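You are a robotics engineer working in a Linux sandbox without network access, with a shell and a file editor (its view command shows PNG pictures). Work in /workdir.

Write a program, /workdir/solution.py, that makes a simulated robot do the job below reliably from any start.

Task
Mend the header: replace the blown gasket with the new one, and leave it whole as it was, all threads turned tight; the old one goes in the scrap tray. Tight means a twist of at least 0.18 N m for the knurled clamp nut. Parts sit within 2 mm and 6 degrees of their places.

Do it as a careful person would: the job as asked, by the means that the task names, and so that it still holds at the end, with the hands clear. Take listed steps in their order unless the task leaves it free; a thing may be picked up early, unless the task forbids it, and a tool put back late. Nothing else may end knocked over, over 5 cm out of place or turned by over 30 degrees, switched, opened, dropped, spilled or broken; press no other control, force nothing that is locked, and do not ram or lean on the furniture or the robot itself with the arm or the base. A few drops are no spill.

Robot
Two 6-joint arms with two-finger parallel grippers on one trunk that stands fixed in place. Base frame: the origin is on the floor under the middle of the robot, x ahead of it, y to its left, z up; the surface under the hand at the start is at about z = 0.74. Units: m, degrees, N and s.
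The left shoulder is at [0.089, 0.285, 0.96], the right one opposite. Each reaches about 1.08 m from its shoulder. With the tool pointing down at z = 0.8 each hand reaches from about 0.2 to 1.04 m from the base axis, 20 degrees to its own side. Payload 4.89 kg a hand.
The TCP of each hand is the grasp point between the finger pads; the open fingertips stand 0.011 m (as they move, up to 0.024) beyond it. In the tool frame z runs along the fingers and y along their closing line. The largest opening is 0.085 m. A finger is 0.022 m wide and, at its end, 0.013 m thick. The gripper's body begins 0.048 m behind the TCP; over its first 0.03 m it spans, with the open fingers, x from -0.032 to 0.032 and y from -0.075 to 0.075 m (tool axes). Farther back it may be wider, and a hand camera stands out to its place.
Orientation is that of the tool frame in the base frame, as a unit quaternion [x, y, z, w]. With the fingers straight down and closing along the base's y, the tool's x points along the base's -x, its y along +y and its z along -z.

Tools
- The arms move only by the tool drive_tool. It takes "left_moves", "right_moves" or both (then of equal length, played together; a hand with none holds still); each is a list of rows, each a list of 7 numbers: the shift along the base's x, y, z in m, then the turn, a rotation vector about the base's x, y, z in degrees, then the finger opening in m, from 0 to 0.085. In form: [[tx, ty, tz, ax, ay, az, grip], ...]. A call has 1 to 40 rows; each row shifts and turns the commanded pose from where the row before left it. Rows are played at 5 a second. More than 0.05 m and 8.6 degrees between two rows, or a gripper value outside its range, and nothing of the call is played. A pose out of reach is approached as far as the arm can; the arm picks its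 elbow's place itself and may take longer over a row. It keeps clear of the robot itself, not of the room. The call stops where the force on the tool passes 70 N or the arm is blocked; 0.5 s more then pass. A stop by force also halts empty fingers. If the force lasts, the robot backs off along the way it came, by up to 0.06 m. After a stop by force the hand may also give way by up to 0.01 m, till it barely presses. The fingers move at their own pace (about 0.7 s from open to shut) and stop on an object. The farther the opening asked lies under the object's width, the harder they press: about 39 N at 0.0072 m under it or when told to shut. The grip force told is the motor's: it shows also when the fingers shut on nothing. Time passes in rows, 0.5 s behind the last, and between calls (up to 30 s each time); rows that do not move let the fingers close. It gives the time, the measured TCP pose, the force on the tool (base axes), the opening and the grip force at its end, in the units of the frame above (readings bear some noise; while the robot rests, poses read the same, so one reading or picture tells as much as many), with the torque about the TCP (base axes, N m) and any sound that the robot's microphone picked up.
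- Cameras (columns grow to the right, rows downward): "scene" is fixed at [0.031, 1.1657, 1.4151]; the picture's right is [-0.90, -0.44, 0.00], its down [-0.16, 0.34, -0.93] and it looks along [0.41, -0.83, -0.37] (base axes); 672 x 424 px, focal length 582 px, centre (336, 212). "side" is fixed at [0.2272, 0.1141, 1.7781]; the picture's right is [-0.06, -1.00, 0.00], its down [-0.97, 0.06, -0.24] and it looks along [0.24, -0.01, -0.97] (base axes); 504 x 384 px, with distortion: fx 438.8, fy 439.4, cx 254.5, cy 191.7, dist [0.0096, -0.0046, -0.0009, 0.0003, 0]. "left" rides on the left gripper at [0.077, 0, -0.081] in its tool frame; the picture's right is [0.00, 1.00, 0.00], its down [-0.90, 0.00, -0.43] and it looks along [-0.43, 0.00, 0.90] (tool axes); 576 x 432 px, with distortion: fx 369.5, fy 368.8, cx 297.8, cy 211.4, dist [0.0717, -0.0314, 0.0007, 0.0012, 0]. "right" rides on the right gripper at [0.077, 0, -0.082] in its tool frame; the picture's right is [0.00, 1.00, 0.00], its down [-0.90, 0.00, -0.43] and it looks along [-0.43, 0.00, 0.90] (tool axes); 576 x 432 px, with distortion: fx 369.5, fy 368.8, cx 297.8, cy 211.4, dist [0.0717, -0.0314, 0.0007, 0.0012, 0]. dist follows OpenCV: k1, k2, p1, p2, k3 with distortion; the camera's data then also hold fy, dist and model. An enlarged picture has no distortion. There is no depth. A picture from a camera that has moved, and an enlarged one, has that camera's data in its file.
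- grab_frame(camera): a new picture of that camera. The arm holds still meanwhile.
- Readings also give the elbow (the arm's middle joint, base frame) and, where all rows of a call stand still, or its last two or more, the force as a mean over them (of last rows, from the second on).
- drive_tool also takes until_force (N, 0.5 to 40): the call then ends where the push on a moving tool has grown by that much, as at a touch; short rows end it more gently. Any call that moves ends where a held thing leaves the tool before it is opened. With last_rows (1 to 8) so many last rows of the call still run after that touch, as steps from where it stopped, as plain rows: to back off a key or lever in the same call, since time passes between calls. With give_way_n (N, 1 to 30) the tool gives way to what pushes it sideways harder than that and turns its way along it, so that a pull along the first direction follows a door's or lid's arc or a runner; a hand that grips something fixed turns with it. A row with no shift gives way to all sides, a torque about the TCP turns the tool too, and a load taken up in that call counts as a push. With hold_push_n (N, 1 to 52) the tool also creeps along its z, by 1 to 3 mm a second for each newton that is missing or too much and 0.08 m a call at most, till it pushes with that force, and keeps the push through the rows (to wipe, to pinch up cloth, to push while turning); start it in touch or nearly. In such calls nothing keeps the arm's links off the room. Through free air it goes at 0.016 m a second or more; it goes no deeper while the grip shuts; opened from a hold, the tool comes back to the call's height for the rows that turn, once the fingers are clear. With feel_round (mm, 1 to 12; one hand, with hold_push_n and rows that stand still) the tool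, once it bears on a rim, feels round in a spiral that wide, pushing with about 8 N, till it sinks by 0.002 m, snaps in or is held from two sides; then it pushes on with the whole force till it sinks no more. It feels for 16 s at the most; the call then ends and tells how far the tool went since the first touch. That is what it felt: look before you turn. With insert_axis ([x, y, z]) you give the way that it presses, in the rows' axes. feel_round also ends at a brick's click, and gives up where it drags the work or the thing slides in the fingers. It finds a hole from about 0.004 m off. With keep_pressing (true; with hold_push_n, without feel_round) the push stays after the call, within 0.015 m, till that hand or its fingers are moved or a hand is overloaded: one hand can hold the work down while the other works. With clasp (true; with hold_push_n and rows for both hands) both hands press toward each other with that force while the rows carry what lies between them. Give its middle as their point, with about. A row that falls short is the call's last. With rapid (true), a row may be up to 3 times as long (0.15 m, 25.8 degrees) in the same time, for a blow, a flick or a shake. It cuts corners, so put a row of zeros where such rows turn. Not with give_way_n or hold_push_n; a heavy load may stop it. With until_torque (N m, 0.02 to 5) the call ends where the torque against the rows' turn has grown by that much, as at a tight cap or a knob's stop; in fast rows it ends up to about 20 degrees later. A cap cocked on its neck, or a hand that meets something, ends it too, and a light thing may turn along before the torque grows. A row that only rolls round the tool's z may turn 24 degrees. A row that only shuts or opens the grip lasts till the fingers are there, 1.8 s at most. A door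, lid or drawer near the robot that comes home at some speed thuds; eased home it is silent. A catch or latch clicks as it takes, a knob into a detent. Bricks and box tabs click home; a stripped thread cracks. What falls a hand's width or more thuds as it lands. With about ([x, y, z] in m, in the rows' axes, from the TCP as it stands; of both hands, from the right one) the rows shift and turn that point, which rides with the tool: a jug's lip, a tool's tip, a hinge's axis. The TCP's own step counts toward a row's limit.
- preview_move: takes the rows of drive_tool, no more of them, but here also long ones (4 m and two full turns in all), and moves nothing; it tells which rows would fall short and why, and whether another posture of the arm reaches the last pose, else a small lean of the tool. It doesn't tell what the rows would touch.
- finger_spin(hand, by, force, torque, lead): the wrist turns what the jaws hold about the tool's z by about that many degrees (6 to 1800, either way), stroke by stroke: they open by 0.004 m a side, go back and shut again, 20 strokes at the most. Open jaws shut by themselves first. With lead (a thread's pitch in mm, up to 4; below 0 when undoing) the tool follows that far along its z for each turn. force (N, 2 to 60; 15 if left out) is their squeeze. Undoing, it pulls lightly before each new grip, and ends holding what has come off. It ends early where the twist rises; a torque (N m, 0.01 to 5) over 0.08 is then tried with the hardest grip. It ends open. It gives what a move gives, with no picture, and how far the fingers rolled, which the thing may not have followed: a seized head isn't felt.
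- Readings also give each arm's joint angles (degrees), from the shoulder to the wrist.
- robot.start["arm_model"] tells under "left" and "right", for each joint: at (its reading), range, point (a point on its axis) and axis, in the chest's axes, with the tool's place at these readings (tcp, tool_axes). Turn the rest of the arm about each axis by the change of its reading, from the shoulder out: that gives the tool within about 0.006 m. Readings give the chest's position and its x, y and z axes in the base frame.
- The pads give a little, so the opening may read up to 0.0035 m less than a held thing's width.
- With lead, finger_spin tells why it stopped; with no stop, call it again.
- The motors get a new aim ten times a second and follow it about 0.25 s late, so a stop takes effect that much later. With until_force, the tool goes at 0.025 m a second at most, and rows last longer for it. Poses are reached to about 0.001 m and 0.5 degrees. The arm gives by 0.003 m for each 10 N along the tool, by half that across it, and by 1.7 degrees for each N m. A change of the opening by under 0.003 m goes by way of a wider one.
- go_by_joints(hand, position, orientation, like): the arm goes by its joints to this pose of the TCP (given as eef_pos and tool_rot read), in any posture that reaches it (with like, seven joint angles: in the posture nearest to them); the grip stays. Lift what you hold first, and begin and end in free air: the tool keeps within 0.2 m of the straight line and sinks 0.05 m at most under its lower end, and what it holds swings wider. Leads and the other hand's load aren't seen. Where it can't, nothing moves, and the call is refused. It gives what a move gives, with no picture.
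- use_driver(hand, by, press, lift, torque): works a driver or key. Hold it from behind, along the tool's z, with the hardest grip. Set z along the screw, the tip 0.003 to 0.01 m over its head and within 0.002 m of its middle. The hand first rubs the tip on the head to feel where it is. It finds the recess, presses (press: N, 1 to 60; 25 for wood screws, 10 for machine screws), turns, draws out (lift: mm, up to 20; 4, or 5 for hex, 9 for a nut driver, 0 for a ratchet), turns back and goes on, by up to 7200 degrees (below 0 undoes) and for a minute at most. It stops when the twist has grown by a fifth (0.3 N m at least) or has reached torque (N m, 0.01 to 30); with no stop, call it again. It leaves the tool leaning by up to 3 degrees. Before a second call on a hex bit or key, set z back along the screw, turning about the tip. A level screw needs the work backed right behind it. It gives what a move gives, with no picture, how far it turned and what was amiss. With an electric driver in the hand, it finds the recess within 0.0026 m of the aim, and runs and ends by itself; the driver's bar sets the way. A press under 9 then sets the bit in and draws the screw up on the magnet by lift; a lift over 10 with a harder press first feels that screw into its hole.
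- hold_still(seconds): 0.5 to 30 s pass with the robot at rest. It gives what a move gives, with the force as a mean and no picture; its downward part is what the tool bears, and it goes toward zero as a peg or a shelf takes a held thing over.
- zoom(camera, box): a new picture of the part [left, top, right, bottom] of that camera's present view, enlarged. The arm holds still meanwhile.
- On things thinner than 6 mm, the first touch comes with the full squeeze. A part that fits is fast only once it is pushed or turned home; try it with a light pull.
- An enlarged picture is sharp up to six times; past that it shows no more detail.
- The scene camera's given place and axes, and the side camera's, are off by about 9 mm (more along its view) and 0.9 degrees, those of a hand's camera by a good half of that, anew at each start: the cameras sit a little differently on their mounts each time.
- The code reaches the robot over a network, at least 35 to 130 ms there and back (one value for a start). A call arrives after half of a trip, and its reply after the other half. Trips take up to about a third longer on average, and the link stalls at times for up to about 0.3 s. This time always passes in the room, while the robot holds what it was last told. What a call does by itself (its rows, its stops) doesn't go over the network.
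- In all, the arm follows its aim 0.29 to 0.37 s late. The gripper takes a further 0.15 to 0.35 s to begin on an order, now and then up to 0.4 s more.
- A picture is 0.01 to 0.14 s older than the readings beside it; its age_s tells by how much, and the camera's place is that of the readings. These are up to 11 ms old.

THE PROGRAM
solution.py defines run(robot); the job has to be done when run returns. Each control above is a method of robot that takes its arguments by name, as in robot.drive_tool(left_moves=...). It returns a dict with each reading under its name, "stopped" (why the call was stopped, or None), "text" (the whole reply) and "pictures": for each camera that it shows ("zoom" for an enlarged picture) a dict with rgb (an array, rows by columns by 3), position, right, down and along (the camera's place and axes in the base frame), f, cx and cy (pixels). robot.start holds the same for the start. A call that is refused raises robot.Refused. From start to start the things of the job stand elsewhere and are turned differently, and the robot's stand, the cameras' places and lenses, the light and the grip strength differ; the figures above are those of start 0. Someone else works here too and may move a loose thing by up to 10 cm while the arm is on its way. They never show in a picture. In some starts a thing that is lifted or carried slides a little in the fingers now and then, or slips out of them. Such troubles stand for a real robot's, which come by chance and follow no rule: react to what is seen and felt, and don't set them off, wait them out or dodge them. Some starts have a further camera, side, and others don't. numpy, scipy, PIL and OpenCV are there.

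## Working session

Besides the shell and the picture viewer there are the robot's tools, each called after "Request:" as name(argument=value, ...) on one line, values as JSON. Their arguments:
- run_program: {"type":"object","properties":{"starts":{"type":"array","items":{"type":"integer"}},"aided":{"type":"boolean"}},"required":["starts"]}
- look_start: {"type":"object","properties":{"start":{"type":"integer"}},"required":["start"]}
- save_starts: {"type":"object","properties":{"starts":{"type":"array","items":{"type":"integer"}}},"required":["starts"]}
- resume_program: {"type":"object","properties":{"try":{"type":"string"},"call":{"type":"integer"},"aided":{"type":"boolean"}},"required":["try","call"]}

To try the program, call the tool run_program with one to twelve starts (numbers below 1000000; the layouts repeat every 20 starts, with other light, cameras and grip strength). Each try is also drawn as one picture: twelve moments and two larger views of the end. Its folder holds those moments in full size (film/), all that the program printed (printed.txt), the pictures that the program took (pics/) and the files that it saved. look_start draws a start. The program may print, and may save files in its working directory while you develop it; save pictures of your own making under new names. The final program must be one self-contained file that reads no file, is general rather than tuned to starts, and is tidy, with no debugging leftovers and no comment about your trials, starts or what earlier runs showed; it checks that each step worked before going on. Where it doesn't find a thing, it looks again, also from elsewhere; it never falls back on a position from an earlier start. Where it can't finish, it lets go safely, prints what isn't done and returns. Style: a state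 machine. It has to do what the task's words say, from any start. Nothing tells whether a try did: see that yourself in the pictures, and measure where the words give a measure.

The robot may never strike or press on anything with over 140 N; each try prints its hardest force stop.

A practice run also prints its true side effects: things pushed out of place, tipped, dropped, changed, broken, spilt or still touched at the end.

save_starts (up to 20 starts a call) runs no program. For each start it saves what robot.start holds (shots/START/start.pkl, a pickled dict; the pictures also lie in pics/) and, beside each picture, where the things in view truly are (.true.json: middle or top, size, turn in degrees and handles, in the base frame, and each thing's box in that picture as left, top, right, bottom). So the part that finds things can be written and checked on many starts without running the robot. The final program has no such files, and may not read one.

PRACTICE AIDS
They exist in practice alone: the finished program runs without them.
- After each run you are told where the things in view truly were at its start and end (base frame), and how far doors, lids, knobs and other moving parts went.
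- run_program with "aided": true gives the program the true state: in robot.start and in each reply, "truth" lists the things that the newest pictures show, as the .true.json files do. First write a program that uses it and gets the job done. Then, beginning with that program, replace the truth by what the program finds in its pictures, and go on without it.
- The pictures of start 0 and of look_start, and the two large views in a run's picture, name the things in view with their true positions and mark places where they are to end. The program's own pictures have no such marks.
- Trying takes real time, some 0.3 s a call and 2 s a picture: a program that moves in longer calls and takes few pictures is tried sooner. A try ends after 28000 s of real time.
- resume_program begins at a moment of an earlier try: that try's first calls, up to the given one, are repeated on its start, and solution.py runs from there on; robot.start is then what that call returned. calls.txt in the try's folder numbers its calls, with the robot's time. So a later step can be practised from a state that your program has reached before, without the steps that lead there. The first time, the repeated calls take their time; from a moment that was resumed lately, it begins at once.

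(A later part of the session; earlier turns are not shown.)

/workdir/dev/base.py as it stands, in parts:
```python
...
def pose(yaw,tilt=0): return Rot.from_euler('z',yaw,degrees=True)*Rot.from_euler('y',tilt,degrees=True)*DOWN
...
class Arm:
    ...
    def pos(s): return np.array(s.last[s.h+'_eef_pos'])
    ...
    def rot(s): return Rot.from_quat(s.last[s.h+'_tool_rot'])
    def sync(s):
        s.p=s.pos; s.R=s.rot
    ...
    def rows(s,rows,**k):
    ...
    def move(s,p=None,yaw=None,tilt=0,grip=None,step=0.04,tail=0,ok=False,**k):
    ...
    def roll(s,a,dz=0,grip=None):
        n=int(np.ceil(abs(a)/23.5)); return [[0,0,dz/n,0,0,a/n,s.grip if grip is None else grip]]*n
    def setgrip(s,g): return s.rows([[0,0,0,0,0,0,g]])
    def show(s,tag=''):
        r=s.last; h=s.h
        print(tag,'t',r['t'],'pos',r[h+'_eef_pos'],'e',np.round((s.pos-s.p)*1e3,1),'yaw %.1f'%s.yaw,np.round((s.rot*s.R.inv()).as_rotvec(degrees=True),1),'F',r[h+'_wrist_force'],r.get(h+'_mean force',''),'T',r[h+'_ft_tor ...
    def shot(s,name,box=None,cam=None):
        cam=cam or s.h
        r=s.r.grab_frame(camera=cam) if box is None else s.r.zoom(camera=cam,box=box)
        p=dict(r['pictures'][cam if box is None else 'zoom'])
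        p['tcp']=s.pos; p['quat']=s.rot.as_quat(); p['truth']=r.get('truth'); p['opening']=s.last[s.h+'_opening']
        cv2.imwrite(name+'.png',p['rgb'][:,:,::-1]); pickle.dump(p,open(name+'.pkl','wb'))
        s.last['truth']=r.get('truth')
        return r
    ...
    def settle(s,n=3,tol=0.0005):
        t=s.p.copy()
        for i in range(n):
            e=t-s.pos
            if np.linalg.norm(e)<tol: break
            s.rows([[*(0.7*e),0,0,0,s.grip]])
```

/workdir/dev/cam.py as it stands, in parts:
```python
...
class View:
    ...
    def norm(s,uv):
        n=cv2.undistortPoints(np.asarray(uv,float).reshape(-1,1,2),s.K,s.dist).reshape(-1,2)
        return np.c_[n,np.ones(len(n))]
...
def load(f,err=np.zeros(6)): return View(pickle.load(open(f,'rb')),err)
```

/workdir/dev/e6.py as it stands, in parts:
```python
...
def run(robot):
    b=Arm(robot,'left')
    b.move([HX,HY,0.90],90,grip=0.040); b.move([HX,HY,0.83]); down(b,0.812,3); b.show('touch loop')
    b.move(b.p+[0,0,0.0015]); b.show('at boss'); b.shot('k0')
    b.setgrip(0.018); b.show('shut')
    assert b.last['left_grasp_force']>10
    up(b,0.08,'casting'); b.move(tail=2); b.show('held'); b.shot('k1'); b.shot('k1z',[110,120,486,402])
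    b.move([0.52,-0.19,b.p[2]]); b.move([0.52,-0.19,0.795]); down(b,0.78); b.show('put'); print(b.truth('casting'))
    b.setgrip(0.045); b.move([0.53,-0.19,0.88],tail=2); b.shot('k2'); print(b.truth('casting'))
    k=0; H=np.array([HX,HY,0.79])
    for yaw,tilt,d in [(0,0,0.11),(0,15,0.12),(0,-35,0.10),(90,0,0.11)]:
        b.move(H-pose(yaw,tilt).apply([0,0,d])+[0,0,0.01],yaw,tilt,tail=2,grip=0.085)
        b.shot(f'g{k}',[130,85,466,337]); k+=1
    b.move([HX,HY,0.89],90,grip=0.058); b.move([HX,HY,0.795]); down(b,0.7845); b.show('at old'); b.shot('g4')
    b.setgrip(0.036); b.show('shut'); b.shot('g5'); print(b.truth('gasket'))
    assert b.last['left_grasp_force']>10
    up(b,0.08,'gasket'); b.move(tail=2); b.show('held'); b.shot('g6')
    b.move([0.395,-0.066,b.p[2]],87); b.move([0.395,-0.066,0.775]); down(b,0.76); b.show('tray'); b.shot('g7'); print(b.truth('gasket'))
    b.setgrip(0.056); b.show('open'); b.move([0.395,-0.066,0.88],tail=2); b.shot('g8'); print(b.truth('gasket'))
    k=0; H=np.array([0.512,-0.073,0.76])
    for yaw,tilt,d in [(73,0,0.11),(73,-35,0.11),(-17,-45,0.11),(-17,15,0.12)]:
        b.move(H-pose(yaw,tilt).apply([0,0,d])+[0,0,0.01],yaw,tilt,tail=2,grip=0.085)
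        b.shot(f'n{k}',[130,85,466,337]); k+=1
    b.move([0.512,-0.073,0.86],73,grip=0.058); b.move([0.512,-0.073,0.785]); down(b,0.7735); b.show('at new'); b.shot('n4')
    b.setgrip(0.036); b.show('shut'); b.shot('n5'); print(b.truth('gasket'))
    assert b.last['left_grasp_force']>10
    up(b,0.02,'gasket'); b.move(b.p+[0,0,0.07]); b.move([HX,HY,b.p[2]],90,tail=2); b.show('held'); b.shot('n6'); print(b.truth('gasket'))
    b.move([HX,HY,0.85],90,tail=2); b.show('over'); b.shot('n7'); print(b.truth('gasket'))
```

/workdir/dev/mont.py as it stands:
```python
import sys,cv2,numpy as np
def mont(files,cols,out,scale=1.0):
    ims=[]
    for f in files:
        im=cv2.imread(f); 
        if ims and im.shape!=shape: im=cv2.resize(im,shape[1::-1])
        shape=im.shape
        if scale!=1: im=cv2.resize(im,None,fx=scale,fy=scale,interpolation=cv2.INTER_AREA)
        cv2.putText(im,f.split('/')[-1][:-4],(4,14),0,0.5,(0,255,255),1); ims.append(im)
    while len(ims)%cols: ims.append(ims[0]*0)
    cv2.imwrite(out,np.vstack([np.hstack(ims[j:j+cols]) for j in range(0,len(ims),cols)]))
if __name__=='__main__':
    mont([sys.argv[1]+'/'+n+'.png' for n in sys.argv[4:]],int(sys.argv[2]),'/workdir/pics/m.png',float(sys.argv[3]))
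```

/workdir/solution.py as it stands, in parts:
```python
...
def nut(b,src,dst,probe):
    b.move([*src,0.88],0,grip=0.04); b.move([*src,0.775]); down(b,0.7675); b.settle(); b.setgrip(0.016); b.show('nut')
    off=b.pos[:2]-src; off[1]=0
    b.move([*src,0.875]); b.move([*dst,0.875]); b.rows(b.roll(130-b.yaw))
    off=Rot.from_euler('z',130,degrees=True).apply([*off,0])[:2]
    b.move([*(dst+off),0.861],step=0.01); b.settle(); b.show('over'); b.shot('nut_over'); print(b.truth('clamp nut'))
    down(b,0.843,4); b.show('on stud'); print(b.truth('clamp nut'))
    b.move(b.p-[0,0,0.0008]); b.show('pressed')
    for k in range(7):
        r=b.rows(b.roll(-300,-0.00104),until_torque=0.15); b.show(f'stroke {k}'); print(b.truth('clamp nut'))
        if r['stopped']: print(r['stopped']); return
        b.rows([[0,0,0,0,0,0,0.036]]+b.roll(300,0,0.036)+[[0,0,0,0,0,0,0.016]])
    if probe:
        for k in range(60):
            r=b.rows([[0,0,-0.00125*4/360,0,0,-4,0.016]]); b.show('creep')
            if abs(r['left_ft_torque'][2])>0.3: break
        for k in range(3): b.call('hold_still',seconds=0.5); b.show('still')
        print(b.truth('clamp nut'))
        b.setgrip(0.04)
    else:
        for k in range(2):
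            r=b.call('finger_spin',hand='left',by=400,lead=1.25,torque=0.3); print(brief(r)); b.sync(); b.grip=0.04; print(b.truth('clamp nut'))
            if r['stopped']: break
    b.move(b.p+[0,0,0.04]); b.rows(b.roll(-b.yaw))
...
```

```bash
cd /workdir && cat > dev/e8.py <<'E'
import json
from scipy import ndimage
NAMES={'new':'new gasket','old':'blown gasket','casting':'header casting','yoke':'clamp yoke','nut':'knurled clamp nut','tray':'scrap tray','rest':'gasket rest'}
def Rz(a): return Rot.from_euler('z',a,degrees=True)
class Mon(Arm):
    log=[]; known={}; held=None; rel=None; n=0
    def call(s,name,**k):
        r=super().call(name,**k); s.watch(r,name); return r
    def pic(s,tag,box=None):
        Mon.n+=1; r=s.shot('p%02d_%s'%(Mon.n,tag),box); s.watch(r,'pic '+tag); return r
    def watch(s,r,name):
        T=[t for t in r.get('truth') or [] if 'centre' in t]
        s.log.append(dict(t=r.get('t'),call=name,pos=s.pos.tolist(),quat=s.rot.as_quat().tolist(),F=s.last['left_wrist_force'],T=s.last['left_ft_torque'],op=s.last['left_opening'],gf=s.last['left_grasp_force'],stopped=r.get('stopped'),sound=r.get('sound'),held=s.held,truth=[(t['name'],t['centre'],t['yaw'],t['tilt']) for t in T if t['name'] in NAMES.values()]))
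        if r.get('sound'): print('SOUND',r.get('t'),r['sound'])
        for key,nm in NAMES.items():
            c=[t for t in T if t['name']==nm]
            if key=='nut':
                if 'nut0' not in s.known:
                    if len(c)==2: c.sort(key=lambda t:t['centre'][1]); s.known['nut0'],s.known['nut1']=c
                    continue
                d=lambda k,t: np.linalg.norm(np.array(s.known[k]['centre'])-t['centre']) if k!=s.held else np.linalg.norm(s.pos-[0,0,0.019]-t['centre'])
                if len(c)==2: items=list(zip(('nut0','nut1'),c if d('nut0',c[0])+d('nut1',c[1])<d('nut0',c[1])+d('nut1',c[0]) else c[::-1]))
                else: items=[(min(('nut0','nut1'),key=lambda k:d(k,t)),t) for t in c]
            else: items=[(key,t) for t in c]
            for k,t in items:
                if k==s.held:
                    rel=np.r_[s.rot.inv().apply(np.array(t['centre'])-s.pos)*1e3,(t['yaw']-s.yaw+180)%360-180,t['tilt']]
                    if s.rel is not None and (np.abs(rel-s.rel)>[1.6,1.6,1.6,2.5,2.5]).any() and name!='roll': print('SLIDE',r.get('t'),k,np.round(s.rel,1),'->',np.round(rel,1),'z %.3f'%s.pos[2],s.last['left_opening'],s.last['left_grasp_force'])
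                    if s.rel is None or (np.abs(rel-s.rel)>[1.6,1.6,1.6,2.5,2.5]).any(): s.rel=rel
                elif k in s.known and (np.linalg.norm(np.array(t['centre'])-s.known[k]['centre'])>0.0025 or abs(t['tilt']-s.known[k]['tilt'])>3):
                    print('MOVED',r.get('t'),k,s.known[k]['centre'],s.known[k]['yaw'],'->',t['centre'],t['yaw'],t['tilt'],'hand',np.round(s.pos,3))
                s.known[k]=t
    def at(s,k):
        t=s.known[k]; c=np.array(t['centre'],float)
        if k=='casting': c=c-Rz(t['yaw']+90).apply([0.029,0,0])
        return c,t['yaw']
def down(b,z,f=4,step=0.001):
    n=max(1,int(np.ceil((b.p[2]-z)/step))); return b.rows([[0,0,(z-b.p[2])/n,0,0,0,b.grip]]*n,until_force=f)
def near(y,ref,period): return y+period*round((ref-y)/period)
def plan(b,H):
    res=0.004; xs=np.arange(-0.25,0.14,res); ys=np.arange(-0.42,0.18,res); X,Y=np.meshgrid(xs,ys,indexing='ij')
    def box(c,yaw,a,bb):
        q=Rz(-yaw).apply(np.stack([X-c[0],Y-c[1],0*X],-1).reshape(-1,3)).reshape(*X.shape,3); return (abs(q[...,0])<a)&(abs(q[...,1])<bb)
    free=(X>-0.215)&(X<0.107)&(Y<0.145)&(Y>-0.385)&~((X<-0.055)&(Y<-0.295))&~box((0,0),0,0.042,0.075)&~box((0.04,0),0,0.04,0.014)
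    for k,a,bb in (('tray',0.07,0.05),('new',0.048,0.03)):
        c,y=b.at(k); free&=~box(c-H,y,a,bb)
    out={}
    for k,rects in (('casting',[((0,0),0.04,0.022),((0,0),0.02,0.046),((0.04,0),0.04,0.013)]),('yoke',[((0,0),0.04,0.012),((0,0),0.012,0.046)]),('nut0',[((0,0),0.04,0.014)]),('nut1',[((0,0),0.04,0.014)])):
        D=ndimage.distance_transform_edt(free)*res; best=None
        for yaw in (0,-90):
            fp=np.zeros((51,51),bool); g=(np.arange(51)-25)*res; gx,gy=np.meshgrid(g,g,indexing='ij')
            q=Rz(-yaw).apply(np.stack([gx,gy,0*gx],-1).reshape(-1,3)).reshape(51,51,3)
            for c,a,bb in rects: fp|=(abs(q[...,0]-c[0])<=a)&(abs(q[...,1]-c[1])<=bb)
            cl=cv2.erode(D.astype(np.float32),fp.astype(np.uint8),borderValue=0)
            tall=(abs(X)>0.10)|(abs(Y)>0.15)
            sc=np.minimum(cl,0.025)-0.03*np.hypot(X,Y)-(~tall)-(np.hypot(X+H[0]-0.089,Y+H[1]-0.285)<0.27)-0.002*(yaw!=0)
            i=np.unravel_index(sc.argmax(),sc.shape)
            if best is None or sc[i]>best[0]: best=(sc[i],np.array([X[i],Y[i]]),yaw,cl[i])
        _,c0,yaw,cl=best; out[k]=(H[:2]+c0,90+yaw); print('plan',k,np.round(c0,3),yaw,'clear %.3f'%cl)
        for c,a,bb in rects: free&=~box(c0+Rz(yaw).apply([*c,0])[:2],yaw,a,bb)
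    return out
def shut(b,k,g):
    b.setgrip(g)
    if b.last['left_grasp_force']<10: b.show('EMPTY'); raise RuntimeError('empty '+k)
    b.held=k; b.rel=None
def check(b,tag):
    if b.last['left_grasp_force']<10: b.show('LOST '+tag); b.pic('lost'); raise RuntimeError('lost')
def lift(b,z,f=12):
    r=down(b,z,f,-0.004) if False else b.rows([[0,0,(z-b.p[2])/int(np.ceil((z-b.p[2])/0.005)),0,0,0,b.grip]]*int(np.ceil((z-b.p[2])/0.005)),until_force=f)
    if r['stopped']: print('lift stop',r['stopped']); b.pic('liftstop'); raise RuntimeError('lift')
def put(b,k,xy,yaw,z,opening):
    b.move([*xy,b.p[2]],yaw,step=0.03); check(b,'carry'); b.move([*xy,z+0.015],step=0.02); check(b,'lower'); b.pic(k+'_low')
    r=down(b,z-0.008,4,0.0015)
    if abs(b.pos[2]-z)>0.002: b.show('put at other z')
    b.held=None; b.setgrip(opening); b.move([*xy,0.87],step=0.03,tail=1); b.pic(k+'_put')
def undo(b,k,xy,plan):
    b.move([*xy,0.89],grip=0.036); b.rows(b.roll(-150-b.yaw)); b.move([*xy,0.855]); down(b,0.8417,6,0.003); b.settle()
    z=0.8417
    for i in range(10):
        b.setgrip(0.016) if i==0 else None
        r=b.rows(b.roll(300,0.00104)); z+=0.00104
        if r['stopped']: print(r['stopped'])
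        if i>=7:
            r=b.rows([[0,0,0.001,0,0,0,0.016]]*4,until_force=5)
            if not r['stopped']: break
            b.move([*xy,z])
        b.rows([[0,0,0,0,0,0,0.036]]+b.roll(-300,0,0.036)+[[0,0,0,0,0,0,0.016]])
    print(k,'off after',i+1,'t',b.last['t']); b.held=k; b.rel=None
    lift(b,0.875); b.rows(b.roll(90-b.yaw)+[[0,0,0,0,0,0,b.grip]]); b.pic(k+'_held'); check(b,k)
    put(b,k,*plan[k],0.7675,0.04)
def pick(b,k,z,opening,g,ref,period):
    for attempt in range(3):
        c,y=b.at(k); yaw=ref if period is None else near(y,ref,period)
        b.move([*c[:2],max(0.88,b.p[2])],yaw,grip=opening); b.move([*c[:2],z+0.075],tail=2); b.pic(k+'_look')
        c2,y2=b.at(k)
        if np.linalg.norm(c2-c)>0.004: continue
        b.move([*c[:2],z+0.02],step=0.02); r=down(b,z,6,0.003); b.settle(); b.pic(k+'_at')
        if r['stopped'] or np.linalg.norm(b.at(k)[0]-c)>0.004: b.show('pick miss'); b.move(b.p+[0,0,0.075]); continue
        shut(b,k,g); return
    raise RuntimeError('pick')
def insert(b,k,xy,zover,zseat,opening,period,f):
    b.move([*b.p[:2],zover+0.012],step=0.02); check(b,'lift'); b.move([*xy,b.p[2]],90,step=0.03,tail=2); check(b,'carry'); b.pic(k+'_held')
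    c,y=b.at(k); dy=0 if period is None else near(y,-90,period)+90
    tgt=xy+Rz(-dy).apply(b.pos-c)[:2]
    b.move([*tgt,zover],90-dy,step=0.01); b.settle(); b.pic(k+'_over')
    r=down(b,zseat-0.008,f,0.002)
    print(k,'seat dz %.1f'%((b.pos[2]-zseat)*1e3),b.at(k),'t',b.last['t'])
    if b.pos[2]>zseat+0.012: b.pic('jam'); raise RuntimeError('jam')
    if opening: b.held=None; b.setgrip(opening); b.move([*xy,0.89],step=0.02,tail=2); b.pic(k+'_on')
def screw(b,k):
    b.held=None; b.rows([[0,0,0,0,0,0,0.036]]+b.roll(150-b.yaw,0,0.036)+[[0,0,0,0,0,0,0.016]]); b.move(b.p-[0,0,0.001])
    for i in range(12):
        r=b.rows(b.roll(-300,-0.00104),until_torque=0.15)
        if r['stopped']: b.show('torque %d'%i); print(r['stopped'],b.at(k)); break
        b.rows([[0,0,0,0,0,0,0.036]]+b.roll(300,0,0.036)+[[0,0,0,0,0,0,0.016]])
    b.setgrip(0.036); b.rows(b.roll(60-b.yaw))
    r=b.call('finger_spin',hand='left',by=200,lead=1.25,torque=0.3); print(r['text'].split('fingers rolled')[-1].replace('\n',' '),b.at(k)); b.sync(); b.grip=0.04
    b.move(b.p+[0,0,0.045]); b.rows(b.roll(90-b.yaw))
def job(robot):
    o=Arm(robot,'right'); o.move([0.45,-0.48,1.1],ok=True)
    b=Mon(robot,'left'); b.watch(robot.start,'start')
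    b.move([0.45,0.1,1.15],0,tail=2); b.pic('s0')
    H=b.at('yoke')[0]-[0.0003,0.0003,0]
    for i,(d,yaw,tilt) in enumerate([((-0.03,-0.02,1.06),0,25),((-0.03,-0.22,1.06),0,25),((-0.10,-0.12,1.05),0,0)]):
        b.move([H[0]+d[0],H[1]+d[1],d[2]],yaw,tilt,tail=2); b.pic('s%d'%(i+1))
    P=np.array([H[0],H[1],0.80])
    for i,(yaw,tilt,d) in enumerate([(0,0,0.17),(0,-25,0.11),(0,18,0.12),(-60,0,0.11),(45,0,0.10),(90,-25,0.12),(90,0,0.10)]):
        b.move(P-pose(yaw,tilt).apply([0,0,d]),yaw,tilt,tail=2); b.pic('v%d'%i)
    pl=plan(b,H); S=[H[:2]+[0,-0.035],H[:2]+[0,0.035]]
    undo(b,'nut0',S[0],pl); undo(b,'nut1',S[1],pl)
    pick(b,'yoke',0.829,0.04,0.014,90,180); lift(b,0.89); b.move(tail=1); b.pic('yoke_held'); check(b,'yoke'); put(b,'yoke',*pl['yoke'],0.788,0.04)
    pick(b,'casting',0.8185,0.04,0.018,90,180); lift(b,0.895); b.move(tail=1); b.pic('casting_held'); check(b,'casting'); put(b,'casting',*pl['casting'],0.7865,0.04)
    pick(b,'old',0.7845,0.058,0.036,90,180); lift(b,0.865); b.move(tail=1); b.pic('old_held'); check(b,'old')
    for i in range(2):
        c,y=b.at('tray'); b.move([*c[:2],0.88],near(y,90,180),step=0.03,tail=2); b.pic('tray_look')
        if np.linalg.norm(c-b.at('tray')[0])<0.004: break
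    put(b,'old',c[:2],near(y,90,180),0.766,0.056)
    pick(b,'new',0.7735,0.058,0.036,90,180); insert(b,'new',H[:2],0.852,0.785,0.056,180,3)
    pick(b,'casting',0.7865,0.04,0.018,pl['casting'][1],180); insert(b,'casting',H[:2],0.884,0.8185,0.04,360,8)
    pick(b,'yoke',0.787,0.04,0.014,pl['yoke'][1],180); insert(b,'yoke',H[:2],0.884,0.828,0.04,180,8)
    for i,k in enumerate(('nut0','nut1')):
        pick(b,k,0.7675,0.04,0.016,pl[k][1],None); insert(b,k,S[i],0.863,0.8495,None,None,4); screw(b,k)
    b.move([H[0]-0.05,H[1],0.9],0,-25,tail=2,grip=0.085); b.pic('end'); print('DONE',b.last['t'])
def run(robot):
    try: job(robot)
    except RuntimeError as e: print('FAILED',str(e)[:600])
    finally: json.dump(Mon.log,open('log.json','w'))
E
cat dev/base.py dev/e8.py > solution.py && python3 -c "import solution"
```

```text
(no output)
```

Request:
run_program(starts=[1,3,12], aided=true)

```text
start 1: the program ran to its end; ended at 224 s after 100 calls; force stops 0; side effects: wh yoke is still touched; picture: runs/012_start1/film.png
truly, at the start (base frame, m): new gasket middle [0.471, -0.12, 0.759], turned -86.0 degrees; header casting middle [0.456, 0.075, 0.788], turned -90.0 degrees; clamp yoke middle [0.427, 0.075, 0.798], turned -90.0 degrees; knurled clamp nut middle [0.427, 0.11, 0.823], turned -90.0 degrees; knurled clamp nut middle [0.427, 0.04, 0.823], turned -90.0 degrees; blown gasket middle [0.427, 0.075, 0.771], turned -90.0 degrees; scrap tray top [0.302, -0.021, 0.744], turned -76.0 degrees; wet header leaflet middle [0.626, 0.003, 0.873], turned -92.0 degrees; gasket rest middle [0.471, -0.12, 0.749], turned -86.0 degrees; whistle leaflet middle [0.631, -0.435, 0.873], turned -90.0 degrees; whistle lever middle [0.333, -0.309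, 0.764], turned -90.0 degrees; scrap tray middle [0.302, -0.021, 0.751], turned -76.0 degrees; valve spring middle [0.263, -0.26, 0.759], turned -90.0 degrees; steel ball middle [0.263, -0.31, 0.761], turned -90.0 degrees; acorn nut middle [0.339, -0.413, 0.763], turned -90.0 degrees
truly, at the end (base frame, m): new gasket middle [0.471, -0.12, 0.759], turned -86.0 degrees; header casting middle [0.456, 0.075, 0.788], turned -90.0 degrees; clamp yoke middle [0.427, 0.075, 0.801], turned -91.0 degrees; knurled clamp nut middle [0.35, -0.176, 0.748], turned 92.0 degrees; knurled clamp nut middle [0.374, -0.122, 0.748], turned 84.0 degrees; blown gasket middle [0.427, 0.075, 0.771], turned -90.0 degrees; scrap tray top [0.302, -0.021, 0.744], turned -76.0 degrees; scrap tray middle [0.302, -0.021, 0.751], turned -76.0 degrees; wet header leaflet middle [0.626, 0.003, 0.873], turned -92.0 degrees; gasket rest middle [0.471, -0.12, 0.749], turned -86.0 degrees; whistle leaflet middle [0.631, -0.435, 0.873], turned -90.0 degrees; whistle bell middle [0.333, -0.535, 0.773], turned -90.0 degrees; spacer sleeve middle [0.333, -0.47, 0.771], turned -90.0 degrees; acorn nut middle [0.339, -0.413, 0.763], turned -90.0 degrees; valve spring middle [0.263, -0.26, 0.759], turned -90.0 degrees; valve bonnet middle [0.263, -0.485, 0.768], turned -90.0 degrees
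plan casting [ 0.006 -0.312] 0 clear 0.024
plan yoke [-0.11   0.056] 0 clear 0.028
plan nut0 [-0.054 -0.2  ] 0 clear 0.028
plan nut1 [-0.078 -0.252] 0 clear 0.028
MOVED 108.0 nut0 [0.427, 0.04, 0.831] 144.0 -> [0.427, 0.041, 0.834] 145.0 0 hand [0.428 0.04  0.855]
nut0 off after 8 t 108.0
SLIDE 111.3 nut0 [-0.5  0.1 21.2 -6.   0. ] -> [ -1.3  -0.5  20.6 -66.    0. ] z 0.878 0.0263 31.7
SLIDE None nut0 [ -1.3  -0.5  20.6 -66.    0. ] -> [-1.3 -0.5 20.6 -6.   0. ] z 0.878 0.0263 31.7
MOVED 196.6 nut1 [0.427, 0.11, 0.831] 152.0 -> [0.427, 0.11, 0.835] 152.0 0 hand [0.427 0.111 0.856]
nut1 off after 8 t 196.6
SLIDE 199.9 nut1 [ 0.2  0.2 20.8  2.   0. ] -> [  0.1  -0.2  20.5 -58.    0. ] z 0.877 0.0258 32.1
SLIDE None nut1 [  0.1  -0.2  20.5 -58.    0. ] -> [ 0.1 -0.2 20.5  2.   0. ] z 0.877 0.0258 32.1
lift stop stopped in row 3 (left hand): the force on the tool changed by as much as was asked; the commanded pose now lies on the row's line, as far along as the tool got
FAILED lift

start 3: the program ran to its end; ended at 124 s after 57 calls; force stops 0; side effects: none; picture: runs/012_start3/film.png
truly, at the start (base frame, m): new gasket middle [0.44, 0.017, 0.759], turned -84.0 degrees; header casting middle [0.556, 0.125, 0.788], turned -90.0 degrees; clamp yoke middle [0.527, 0.125, 0.798], turned -90.0 degrees; knurled clamp nut middle [0.527, 0.16, 0.823], turned -90.0 degrees; knurled clamp nut middle [0.527, 0.09, 0.823], turned -90.0 degrees; blown gasket middle [0.527, 0.125, 0.771], turned -90.0 degrees; scrap tray top [0.39, 0.188, 0.744], turned -94.0 degrees; wet header leaflet middle [0.727, 0.051, 0.873], turned -91.0 degrees; gasket rest middle [0.44, 0.017, 0.749], turned -84.0 degrees; whistle lever middle [0.433, -0.259, 0.764],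 turned -90.0 degrees; valve spring middle [0.363, -0.21, 0.759], turned -90.0 degrees; steel ball middle [0.363, -0.26, 0.761], turned -90.0 degrees; valve plunger middle [0.363, -0.315, 0.763], turned -90.0 degrees; whistle leaflet middle [0.731, -0.385, 0.873], turned -90.0 degrees; acorn nut middle [0.439, -0.363, 0.763], turned -90.0 degrees; scrap tray middle [0.39, 0.188, 0.751], turned -94.0 degrees
truly, at the end (base frame, m): new gasket middle [0.44, 0.017, 0.759], turned -84.0 degrees; header casting middle [0.556, 0.125, 0.788], turned -90.0 degrees; clamp yoke middle [0.527, 0.125, 0.798], turned -90.0 degrees; knurled clamp nut middle [0.527, 0.16, 0.823], turned -90.0 degrees; knurled clamp nut middle [0.367, 0.054, 0.748], turned 2.0 degrees; blown gasket middle [0.527, 0.125, 0.771], turned -90.0 degrees; scrap tray top [0.39, 0.188, 0.744], turned -94.0 degrees; scrap tray middle [0.39, 0.188, 0.751], turned -94.0 degrees; gasket rest middle [0.44, 0.017, 0.749], turned -84.0 degrees; wet header leaflet middle [0.727, 0.051, 0.873], turned -91.0 degrees; whistle bell middle [0.433, -0.485, 0.773], turned -90.0 degrees; spacer sleeve middle [0.433, -0.42, 0.771], turned -90.0 degrees; valve bonnet middle [0.363, -0.435, 0.768], turned -90.0 degrees; copper washer middle [0.363, -0.5, 0.759], turned -90.0 degrees; acorn nut middle [0.439, -0.363, 0.763], turned -90.0 degrees; pivot pin middle [0.36, -0.37, 0.761], turned -90.0 degrees
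plan casting [ 0.002 -0.192] 0 clear 0.026
plan yoke [-0.15  -0.196] 0 clear 0.028
plan nut0 [-0.158 -0.072] -90 clear 0.028
plan nut1 [ 0.006 -0.276] 0 clear 0.025
MOVED 107.5 nut0 [0.527, 0.09, 0.832] 152.0 -> [0.527, 0.089, 0.836] 152.0 0 hand [0.526 0.09  0.857]
nut0 off after 8 t 107.5
SLIDE 110.8 nut0 [ 0.7  0.1 20.8  2.   0. ] -> [  1.1   0.   20.2 -58.    0. ] z 0.877 0.0259 28.7
SLIDE None nut0 [  1.1   0.   20.2 -58.    0. ] -> [ 1.1  0.  20.2  2.   0. ] z 0.877 0.0259 28.7
SLIDE 114.0 nut0 [ 1.1  0.  20.2  2.   0. ] -> [  0.2  -0.   20.9 -88.    0. ] z 0.878 0.0259 28.3
SLIDE 115.7 nut0 [  0.2  -0.   20.9 -88.    0. ] -> [ 1.   0.1 20.4  2.   0. ] z 0.785 0.0259 28.4
FAILED short t: 124.3
left_eef_pos: [0.5264, 0.1638, 0.8871]
left_tool_rot: [-0.002, 1.0, 0.001, 0.0]
left_wrist_force: [-0.1, 0.5, 0.1]
left_ft_torque: [0.02, 0.01, -0.01]
left_opening: 0.0362
left_grasp_force: 0.0
left_joint angles: [14.2, 14.5, 0.0, 113.6, 128.2, 90.1, 14.5]
left_elbow: [0.161, 0.3865, 1.3713]
right_eef_pos: [0.4487, -0.4775, 1.0997]
right_tool_rot: [0.0, 1.0, 0.0, 0.0]
right_wrist_force: [0.4, -0.1, 0.2]
right_ft_torque: [-0.01, 0.0, 0.0]
right_opening: 0.0851
right_grasp_force: 0.1
right_joint angles: [-28.4, -16.7, 0.0, 110.4, 93.7, 90.0, -28.4]
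right_elbow: [-0.0443, -0.3568,

start 12: the program ran to its end; ended at 8 s after 4 calls; force stops 0; side effects: none; picture: runs/012_start12/film.png
truly, at the start (base frame, m): new gasket middle [0.9, -0.069, 0.759], turned -74.0 degrees; header casting middle [0.906, 0.125, 0.788], turned -90.0 degrees; clamp yoke middle [0.877, 0.125, 0.798], turned -90.0 degrees; knurled clamp nut middle [0.877, 0.16, 0.823], turned -90.0 degrees; knurled clamp nut middle [0.877, 0.09, 0.823], turned -90.0 degrees; blown gasket middle [0.877, 0.125, 0.771], turned -90.0 degrees; scrap tray top [0.735, 0.013, 0.744], turned -109.0 degrees; valve spring middle [0.713, -0.21, 0.759], turned -90.0 degrees; steel ball middle [0.713, -0.26, 0.761], turned -90.0 degrees; valve plunger middle [0.713, -0.315, 0.763], turned -90.0 degrees; scrap tray middle [0.735, 0.013, 0.751], turned -109.0 degrees; whistle lever middle [0.783, -0.259, 0.764], turned -90.0 degrees; pivot pin middle [0.71, -0.37, 0.761], turned -90.0 degrees
truly, at the end (base frame, m): new gasket middle [0.9, -0.069, 0.759], turned -74.0 degrees; header casting middle [0.906, 0.125, 0.788], turned -90.0 degrees; clamp yoke middle [0.877, 0.125, 0.798], turned -90.0 degrees; knurled clamp nut middle [0.877, 0.16, 0.823], turned -90.0 degrees; knurled clamp nut middle [0.877, 0.09, 0.823], turned -90.0 degrees; blown gasket middle [0.877, 0.125, 0.771], turned -90.0 degrees; scrap tray top [0.735, 0.013, 0.744], turned -109.0 degrees; scrap tray middle [0.735, 0.013, 0.751], turned -109.0 degrees; gasket rest middle [0.9, -0.069, 0.749], turned -74.0 degrees; wet header leaflet middle [1.081, 0.055, 0.873], turned -90.0 degrees; valve bonnet middle [0.713, -0.435, 0.768], turned -90.0 degrees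; copper washer middle [0.713, -0.5, 0.759], turned -90.0 degrees; pivot pin middle [0.71, -0.37, 0.761], turned -90.0 degrees
FAILED short t: 8.2
left_eef_pos: [0.749, 0.1039, 1.0802]
left_tool_rot: [0.001, 0.987, -0.002, -0.162]
left_wrist_force: [-1.1, -0.1, -0.2]
left_ft_torque: [-0.02, -0.01, 0.04]
left_opening: 0.0855
left_grasp_force: 0.0
left_joint angles: [13.1, 61.2, 0.0, 2.1, 45.2, 85.6, 12.2]
left_elbow: [0.421, 0.3284, 1.1644]
left hand out of reach, approached as far as the arm can: row 9 (row 9: joint 3 at its end (1 is at the shoulder); short by 0.027 m and 2.0 degrees)
right_eef_pos: [0.451, -0.4791, 1.0995]
right_tool_rot: [0.0, 1.0, 0.0, 0.0]
right_wrist_force: [-1.1, -0.1, -0.4]
right_ft_torque: [0.01, -0
```

```bash
cd /workdir && cat > dev/lg.py <<'E'
import json,sys,numpy as np
L=json.load(open(sys.argv[1]+'/log.json')); a,b=float(sys.argv[2]),float(sys.argv[3]); nm=sys.argv[4:]
t=0
for e in L:
    t=e['t'] or t
    if a<=t<=b: print(t,e['call'],e['pos'],e['F'],e['T'],e['op'],e['gf'],(e['stopped'] or '')[:22],e['sound'] or '',[x[1:] for x in e['truth'] if any(n in x[0] for n in nm)])
E
python3 dev/lg.py runs/012_start1 208 300 yoke; ls runs/012_start1; python3 dev/mont.py runs/012_start1 3 1.0 p01_s0 p02_s1 p03_s2 p04_s3 p11_v6 p20_liftstop
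```

```text
208.2 drive_tool [0.3498, -0.1758, 0.769] [-0.3, 0.9, 0.5] [0.03, -0.01, 0.01] 0.0258 32.1 stopped in row 14 (lef  [[[0.427, 0.075, 0.798], -90.0, 0]]
209.6 drive_tool [0.3498, -0.1758, 0.769] [-0.9, 0.2, 0.3] [0.02, 0.03, 0.01] 0.0394 0.1   [[[0.427, 0.075, 0.798], -90.0, 0]]
211.3 drive_tool [0.3502, -0.1775, 0.8685] [-0.5, -0.3, -0.7] [0.01, 0.01, -0.01] 0.0394 0.1   [[[0.427, 0.075, 0.798], -90.0, 0]]
211.3 pic nut1_put [0.3502, -0.1775, 0.8685] [-0.5, -0.3, -0.7] [0.01, 0.01, -0.01] 0.0394 0.1   [[[0.427, 0.075, 0.798], -90.0, 0]]
213.6 drive_tool [0.4266, 0.0778, 0.8799] [0.5, -0.1, 0.1] [-0.01, 0.02, -0.03] 0.0394 0.1   [[[0.427, 0.075, 0.798], -90.0, 0]]
214.9 drive_tool [0.4268, 0.0768, 0.9027] [0.0, -0.4, 0.6] [0.01, 0.01, -0.01] 0.0394 0.1   [[[0.427, 0.075, 0.798], -90.0, 0]]
214.9 pic yoke_look [0.4268, 0.0768, 0.9027] [0.0, -0.4, 0.6] [0.01, 0.01, -0.01] 0.0394 0.1   [[[0.427, 0.075, 0.798], -90.0, 0]]
216.4 drive_tool [0.4287, 0.0752, 0.8474] [0.0, 0.8, 0.2] [-0.01, 0.0, 0.03] 0.0394 0.1   [[[0.427, 0.075, 0.798], -90.0, 0]]
218.6 drive_tool [0.4288, 0.0757, 0.8286] [-0.6, -1.0, -0.4] [0.02, 0.06, 0.02] 0.0394 0.0   [[[0.427, 0.075, 0.798], -90.0, 0]]
219.5 drive_tool [0.4272, 0.0755, 0.8284] [0.3, 0.1, 0.2] [-0.03, 0.01, -0.01] 0.0394 0.1   [[[0.427, 0.075, 0.798], -90.0, 0]]
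220.5 drive_tool [0.4277, 0.0756, 0.8296] [-0.3, 0.6, -0.1] [0.01, 0.0, -0.01] 0.0394 0.0   [[[0.427, 0.075, 0.798], -90.0, 0]]
221.4 drive_tool [0.4271, 0.0747, 0.8285] [-0.3, -0.3, -0.3] [-0.02, 0.03, 0.01] 0.0394 0.1   [[[0.427, 0.075, 0.798], -90.0, 0]]
221.4 pic yoke_at [0.4271, 0.0747, 0.8285] [-0.3, -0.3, -0.3] [-0.02, 0.03, 0.01] 0.0394 0.1   [[[0.427, 0.075, 0.798], -90.0, 0]]
222.9 drive_tool [0.4271, 0.0748, 0.8286] [0.8, 0.4, 0.5] [-0.01, 0.03, 0.55] 0.025 35.7   [[[0.427, 0.075, 0.798], -91.0, 0]]
224.1 drive_tool [0.4271, 0.0749, 0.8317] [1.8, -2.0, 4.1] [0.02, -0.06, 0.86] 0.025 35.6 stopped in row 3 (left  [[[0.427, 0.075, 0.801], -91.0, 0]]
224.1 pic liftstop [0.4271, 0.0749, 0.8317] [1.8, -2.0, 4.1] [0.02, -0.06, 0.86] 0.025 35.6   [[[0.427, 0.075, 0.801], -91.0, 0]]
calls.txt
film
film.png
log.json
p01_s0.pkl
p01_s0.png
p02_s1.pkl
p02_s1.png
p03_s2.pkl
p03_s2.png
p04_s3.pkl
p04_s3.png
p05_v0.pkl
p05_v0.png
p06_v1.pkl
p06_v1.png
p07_v2.pkl
p07_v2.png
p08_v3.pkl
p08_v3.png
p09_v4.pkl
p09_v4.png
p10_v5.pkl
p10_v5.png
p11_v6.pkl
p11_v6.png
p12_nut0_held.pkl
p12_nut0_held.png
p13_nut0_low.pkl
p13_nut0_low.png
p14_nut0_put.pkl
p14_nut0_put.png
p15_nut1_held.pkl
p15_nut1_held.png
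p16_nut1_low.pkl
p16_nut1_low.png
p17_nut1_put.pkl
p17_nut1_put.png
p18_yoke_look.pkl
p18_yoke_look.png
p19_yoke_at.pkl
p19_yoke_at.png
p20_liftstop.pkl
p20_liftstop.png
pics
printed.txt
solution.py
```

View /workdir/pics/m.png

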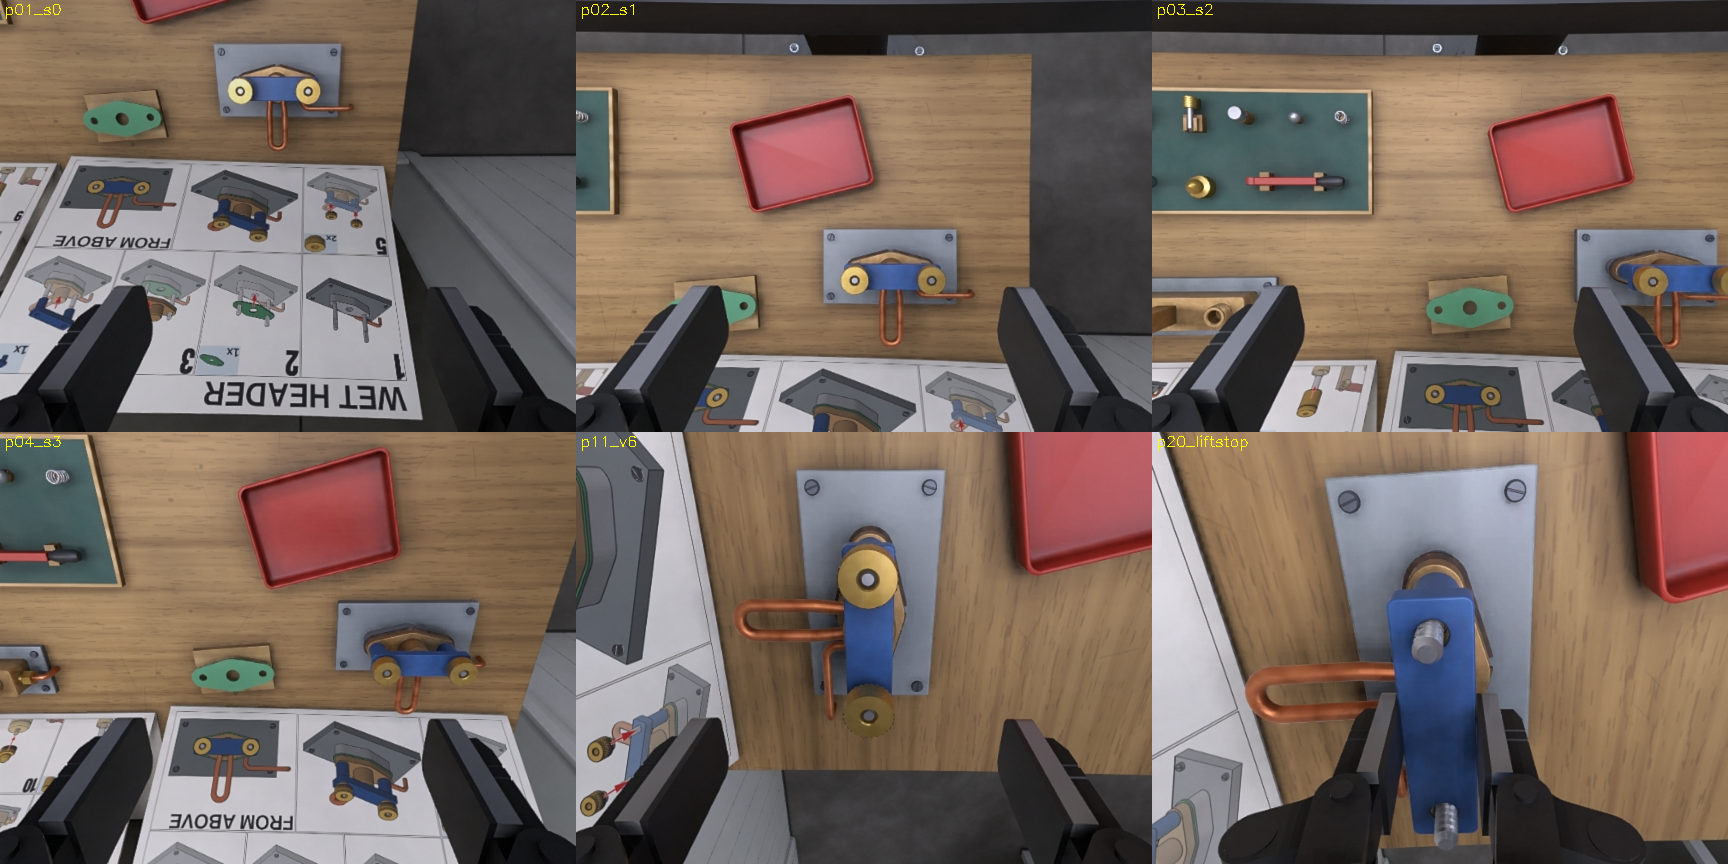

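```bash
cd /workdir && python3 - <<'E'
import json,numpy as np
from scipy.spatial.transform import Rotation as Rot
L=json.load(open('runs/012_start1/log.json'))
D=Rot.from_quat([0,1,0,0])
for e in L:
    if e['call']=='drive_tool' and e['t']>30: print(e['t'],e['pos'],np.round((Rot.from_quat(e['quat'])*D.inv()).as_euler('ZYX',degrees=True),1),e['T'],(e['stopped'] or '')[:30])
E
cat runs/012_start1/calls.txt | head -30
```

```text
30.8 [0.4274, 0.0745, 0.9005] [89.9 -0.  -0.2] [-0.05, -0.04, 0.02] 
32.8 [0.4272, 0.0392, 0.8903] [90.   0.  -0.2] [0.01, 0.0, 0.03] 
35.7 [0.4273, 0.0402, 0.8906] [-1.501e+02  1.000e-01 -1.000e-01] [0.0, -0.03, 0.03] 
36.7 [0.4264, 0.0404, 0.856] [-1.499e+02  0.000e+00 -1.000e-01] [0.03, -0.01, 0.02] 
38.4 [0.4271, 0.04, 0.8428] [-1.499e+02  1.000e-01 -1.000e-01] [0.0, -0.01, -0.02] 
39.4 [0.4266, 0.0393, 0.8411] [-1.499e+02  1.000e-01 -1.000e-01] [-0.02, -0.02, 0.0] 
40.3 [0.4266, 0.0394, 0.842] [-1.499e+02  1.000e-01 -1.000e-01] [0.0, -0.01, -0.03] 
41.6 [0.4265, 0.0395, 0.8421] [-1.499e+02  1.000e-01 -1.000e-01] [0.05, 0.02, 0.0] 
45.0 [0.4265, 0.0406, 0.8433] [1.444e+02 1.000e-01 4.000e-01] [0.08, -0.03, -0.02] 
50.3 [0.4276, 0.0406, 0.8429] [-155.8   -0.     0.2] [-0.05, 0.01, 0.02] 
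53.7 [0.4277, 0.0397, 0.8441] [143.9   0.3   0.4] [-0.07, -0.15, -0.04] 
59.0 [0.4278, 0.0406, 0.8449] [-1.558e+02 -1.000e-01  3.000e-01] [-0.05, -0.02, 0.0] 
62.4 [0.4281, 0.0396, 0.8458] [143.9   0.3   0.4] [-0.02, -0.15, -0.04] 
68.0 [0.4278, 0.0404, 0.846] [-155.9   -0.2    0.2] [-0.05, -0.01, 0.01] 
71.3 [0.4276, 0.0396, 0.847] [144.1   0.4   0.4] [-0.23, -0.09, -0.02] 
77.1 [0.4282, 0.0408, 0.8472] [-155.8   -0.     0.2] [-0.04, -0.01, 0.03] 
80.4 [0.4279, 0.0395, 0.8483] [144.4   0.2   0.4] [-0.03, -0.16, -0.05] 
85.8 [0.4278, 0.0406, 0.8488] [-1.56e+02 -1.00e-01  3.00e-01] [-0.08, -0.03, 0.01] 
89.1 [0.4278, 0.0396, 0.8497] [144.3   0.4   0.4] [0.02, -0.1, -0.03] 
94.5 [0.4284, 0.0409, 0.85] [-1.556e+02  1.000e-01  2.000e-01] [-0.09, -0.01, 0.0] 
97.8 [0.4281, 0.0394, 0.851] [144.6   0.5   0.3] [-0.04, -0.21, -0.04] 
103.2 [0.4278, 0.0405, 0.8513] [-1.558e+02 -1.000e-01  3.000e-01] [-0.04, -0.05, 0.03] 
106.5 [0.4277, 0.0398, 0.8519] [1.447e+02 1.000e-01 3.000e-01] [-0.1, 0.03, 0.02] 
108.0 [0.4276, 0.0402, 0.8553] [1.447e+02 1.000e-01 3.000e-01] [-0.13, -0.03, 0.03] 
109.8 [0.4275, 0.0418, 0.8772] [ 1.444e+02 -1.000e-01  1.000e-01] [0.01, 0.02, -0.01] 
111.3 [0.4274, 0.0417, 0.8776] [84.4 -0.1  0.1] [0.0, 0.02, -0.01] 
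113.4 [0.373, -0.1252, 0.8777] [84.5 -0.1  0.1] [0.01, 0.03, -0.01] 
115.2 [0.3731, -0.1239, 0.7859] [84.5 -0.2  0. ] [0.01, 0.02, 0.01] 
118.7 [0.3736, -0.1233, 0.7692] [84.5 -0.1  0.1] [0.01, -0.01, -0.02] stopped in row 14 (left hand):
120.1 [0.3736, -0.1233, 0.7692] [84.5 -0.1  0.1] [-0.02, 0.0, 0.01] 
121.8 [0.3726, -0.1243, 0.8701] [84.5 -0.2  0. ] [-0.01, 0.01, -0.01] 
124.1 [0.4261, 0.1129, 0.889] [84.5  0.1  0.1] [0.01, -0.02, -0.02] 
127.1 [0.4271, 0.1117, 0.8917] [-1.558e+02 -1.000e-01  1.000e-01] [0.0, 0.01, -0.01] 
128.0 [0.4273, 0.1116, 0.858] [-1.555e+02 -1.000e-01  1.000e-01] [-0.02, 0.01, 0.02] 
129.8 [0.4277, 0.1117, 0.8426] [-155.5   -0.     0.2] [-0.04, 0.01, -0.02] 
130.7 [0.4263, 0.1099, 0.8417] [-1.555e+02 -1.000e-01  1.000e-01] [0.01, -0.02, 0.03] 
132.0 [0.4264, 0.1098, 0.8418] [-155.5   -0.     0.2] [0.01, -0.02, -0.03] 
135.4 [0.4264, 0.1102, 0.8428] [ 1.443e+02 -1.000e-01  1.000e-01] [0.0, 0.01, -0.01] 
140.3 [0.4272, 0.1103, 0.8436] [-155.8   -0.     0.2] [-0.02, -0.02, 0.02] 
143.7 [0.4273, 0.1099, 0.8446] [1.446e+02 1.000e-01 1.000e-01] [0.02, -0.03, -0.01] 
148.8 [0.427, 0.11, 0.8446] [-1.556e+02 -1.000e-01  1.000e-01] [0.03, 0.03, -0.02] 
152.3 [0.4269, 0.11, 0.8456] [ 1.446e+02 -1.000e-01  0.000e+00] [0.03, 0.03, -0.03] 
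157.8 [0.4269, 0.1098, 0.8457] [-1.556e+02 -1.000e-01 -1.000e-01] [0.04, 0.0, -0.02] 
161.2 [0.4269, 0.1099, 0.8468] [ 1.445e+02  1.000e-01 -0.000e+00] [0.02, -0.04, -0.03] 
166.8 [0.4272, 0.1099, 0.8469] [-155.8   -0.2    0.2] [-0.04, -0.02, -0.01] 
170.1 [0.4271, 0.11, 0.8479] [144.5  -0.    0.3] [0.03, -0.02, -0.06] 
175.0 [0.4271, 0.1101, 0.8485] [-1.558e+02 -1.000e-01  3.000e-01] [-0.06, -0.02, 0.01] 
178.3 [0.4272, 0.1104, 0.8498] [144.7  -0.    0.3] [-0.01, -0.02, 0.0] 
183.3 [0.4268, 0.1102, 0.85] [-1.56e+02 -1.00e-01 -0.00e+00] [0.0, 0.02, -0.02] 
186.6 [0.4266, 0.1103, 0.8509] [1.444e+02 0.000e+00 1.000e-01] [0.01, 0.0, -0.02] 
191.6 [0.4266, 0.11, 0.8511] [-155.6   -0.     0.2] [-0.02, 0.02, -0.04] 
194.9 [0.4268, 0.1108, 0.8519] [ 1.444e+02 -1.000e-01  1.000e-01] [0.0, 0.01, 0.0] 
196.6 [0.4266, 0.1107, 0.8561] [ 1.444e+02 -1.000e-01  1.000e-01] [-0.05, 0.01, 0.03] 
198.3 [0.427, 0.1103, 0.8778] [ 1.444e+02 -1.000e-01  1.000e-01] [0.0, 0.06, 0.0] 
199.9 [0.4269, 0.1101, 0.8775] [84.3 -0.1  0.2] [0.02, -0.02, 0.03] 
202.8 [0.3505, -0.1744, 0.8778] [84.3 -0.1  0.2] [-0.02, -0.01, -0.01] 
204.5 [0.3498, -0.1759, 0.7835] [84.3 -0.1  0.2] [-0.03, -0.02, 0.02] 
208.2 [0.3498, -0.1758, 0.769] [84.3 -0.1  0.2] [0.03, -0.01, 0.01] stopped in row 14 (left hand):
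209.6 [0.3498, -0.1758, 0.769] [84.3 -0.1  0.2] [0.02, 0.03, 0.01] 
211.3 [0.3502, -0.1775, 0.8685] [84.4 -0.1  0.2] [0.01, 0.01, -0.01] 
213.6 [0.4266, 0.0778, 0.8799] [84.4  0.1  0.2] [-0.01, 0.02, -0.03] 
214.9 [0.4268, 0.0768, 0.9027] [84.4 -0.1  0.2] [0.01, 0.01, -0.01] 
216.4 [0.4287, 0.0752, 0.8474] [84.3 -0.1  0.2] [-0.01, 0.0, 0.03] 
218.6 [0.4288, 0.0757, 0.8286] [84.3 -0.1  0.2] [0.02, 0.06, 0.02] 
219.5 [0.4272, 0.0755, 0.8284] [84.4 -0.1  0.2] [-0.03, 0.01, -0.01] 
220.5 [0.4277, 0.0756, 0.8296] [84.4 -0.1  0.2] [0.01, 0.0, -0.01] 
221.4 [0.4271, 0.0747, 0.8285] [84.4 -0.1  0.2] [-0.02, 0.03, 0.01] 
222.9 [0.4271, 0.0748, 0.8286] [85.2 -0.1  0.1] [-0.01, 0.03, 0.55] 
224.1 [0.4271, 0.0749, 0.8317] [86.4  0.   0. ] [0.02, -0.06, 0.86] stopped in row 3 (left hand): 
1 2.6 s drive_tool
2 4.7 s drive_tool
3 4.8 s grab_frame
4 6.8 s drive_tool
5 6.9 s grab_frame
6 9.1 s drive_tool
7 9.2 s grab_frame
8 11.1 s drive_tool
9 11.3 s grab_frame
10 13.5 s drive_tool
11 13.6 s grab_frame
12 15.7 s drive_tool
13 15.8 s grab_frame
14 18.2 s drive_tool
15 18.3 s grab_frame
16 21.5 s drive_tool
17 21.6 s grab_frame
18 25.6 s drive_tool
19 25.7 s grab_frame
20 28.7 s drive_tool
21 28.8 s grab_frame
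22 30.8 s drive_tool
23 30.9 s grab_frame
24 32.8 s drive_tool
25 35.7 s drive_tool
26 36.7 s drive_tool
27 38.4 s drive_tool
28 39.4 s drive_tool
29 40.3 s drive_tool
30 41.6 s drive_tool
```

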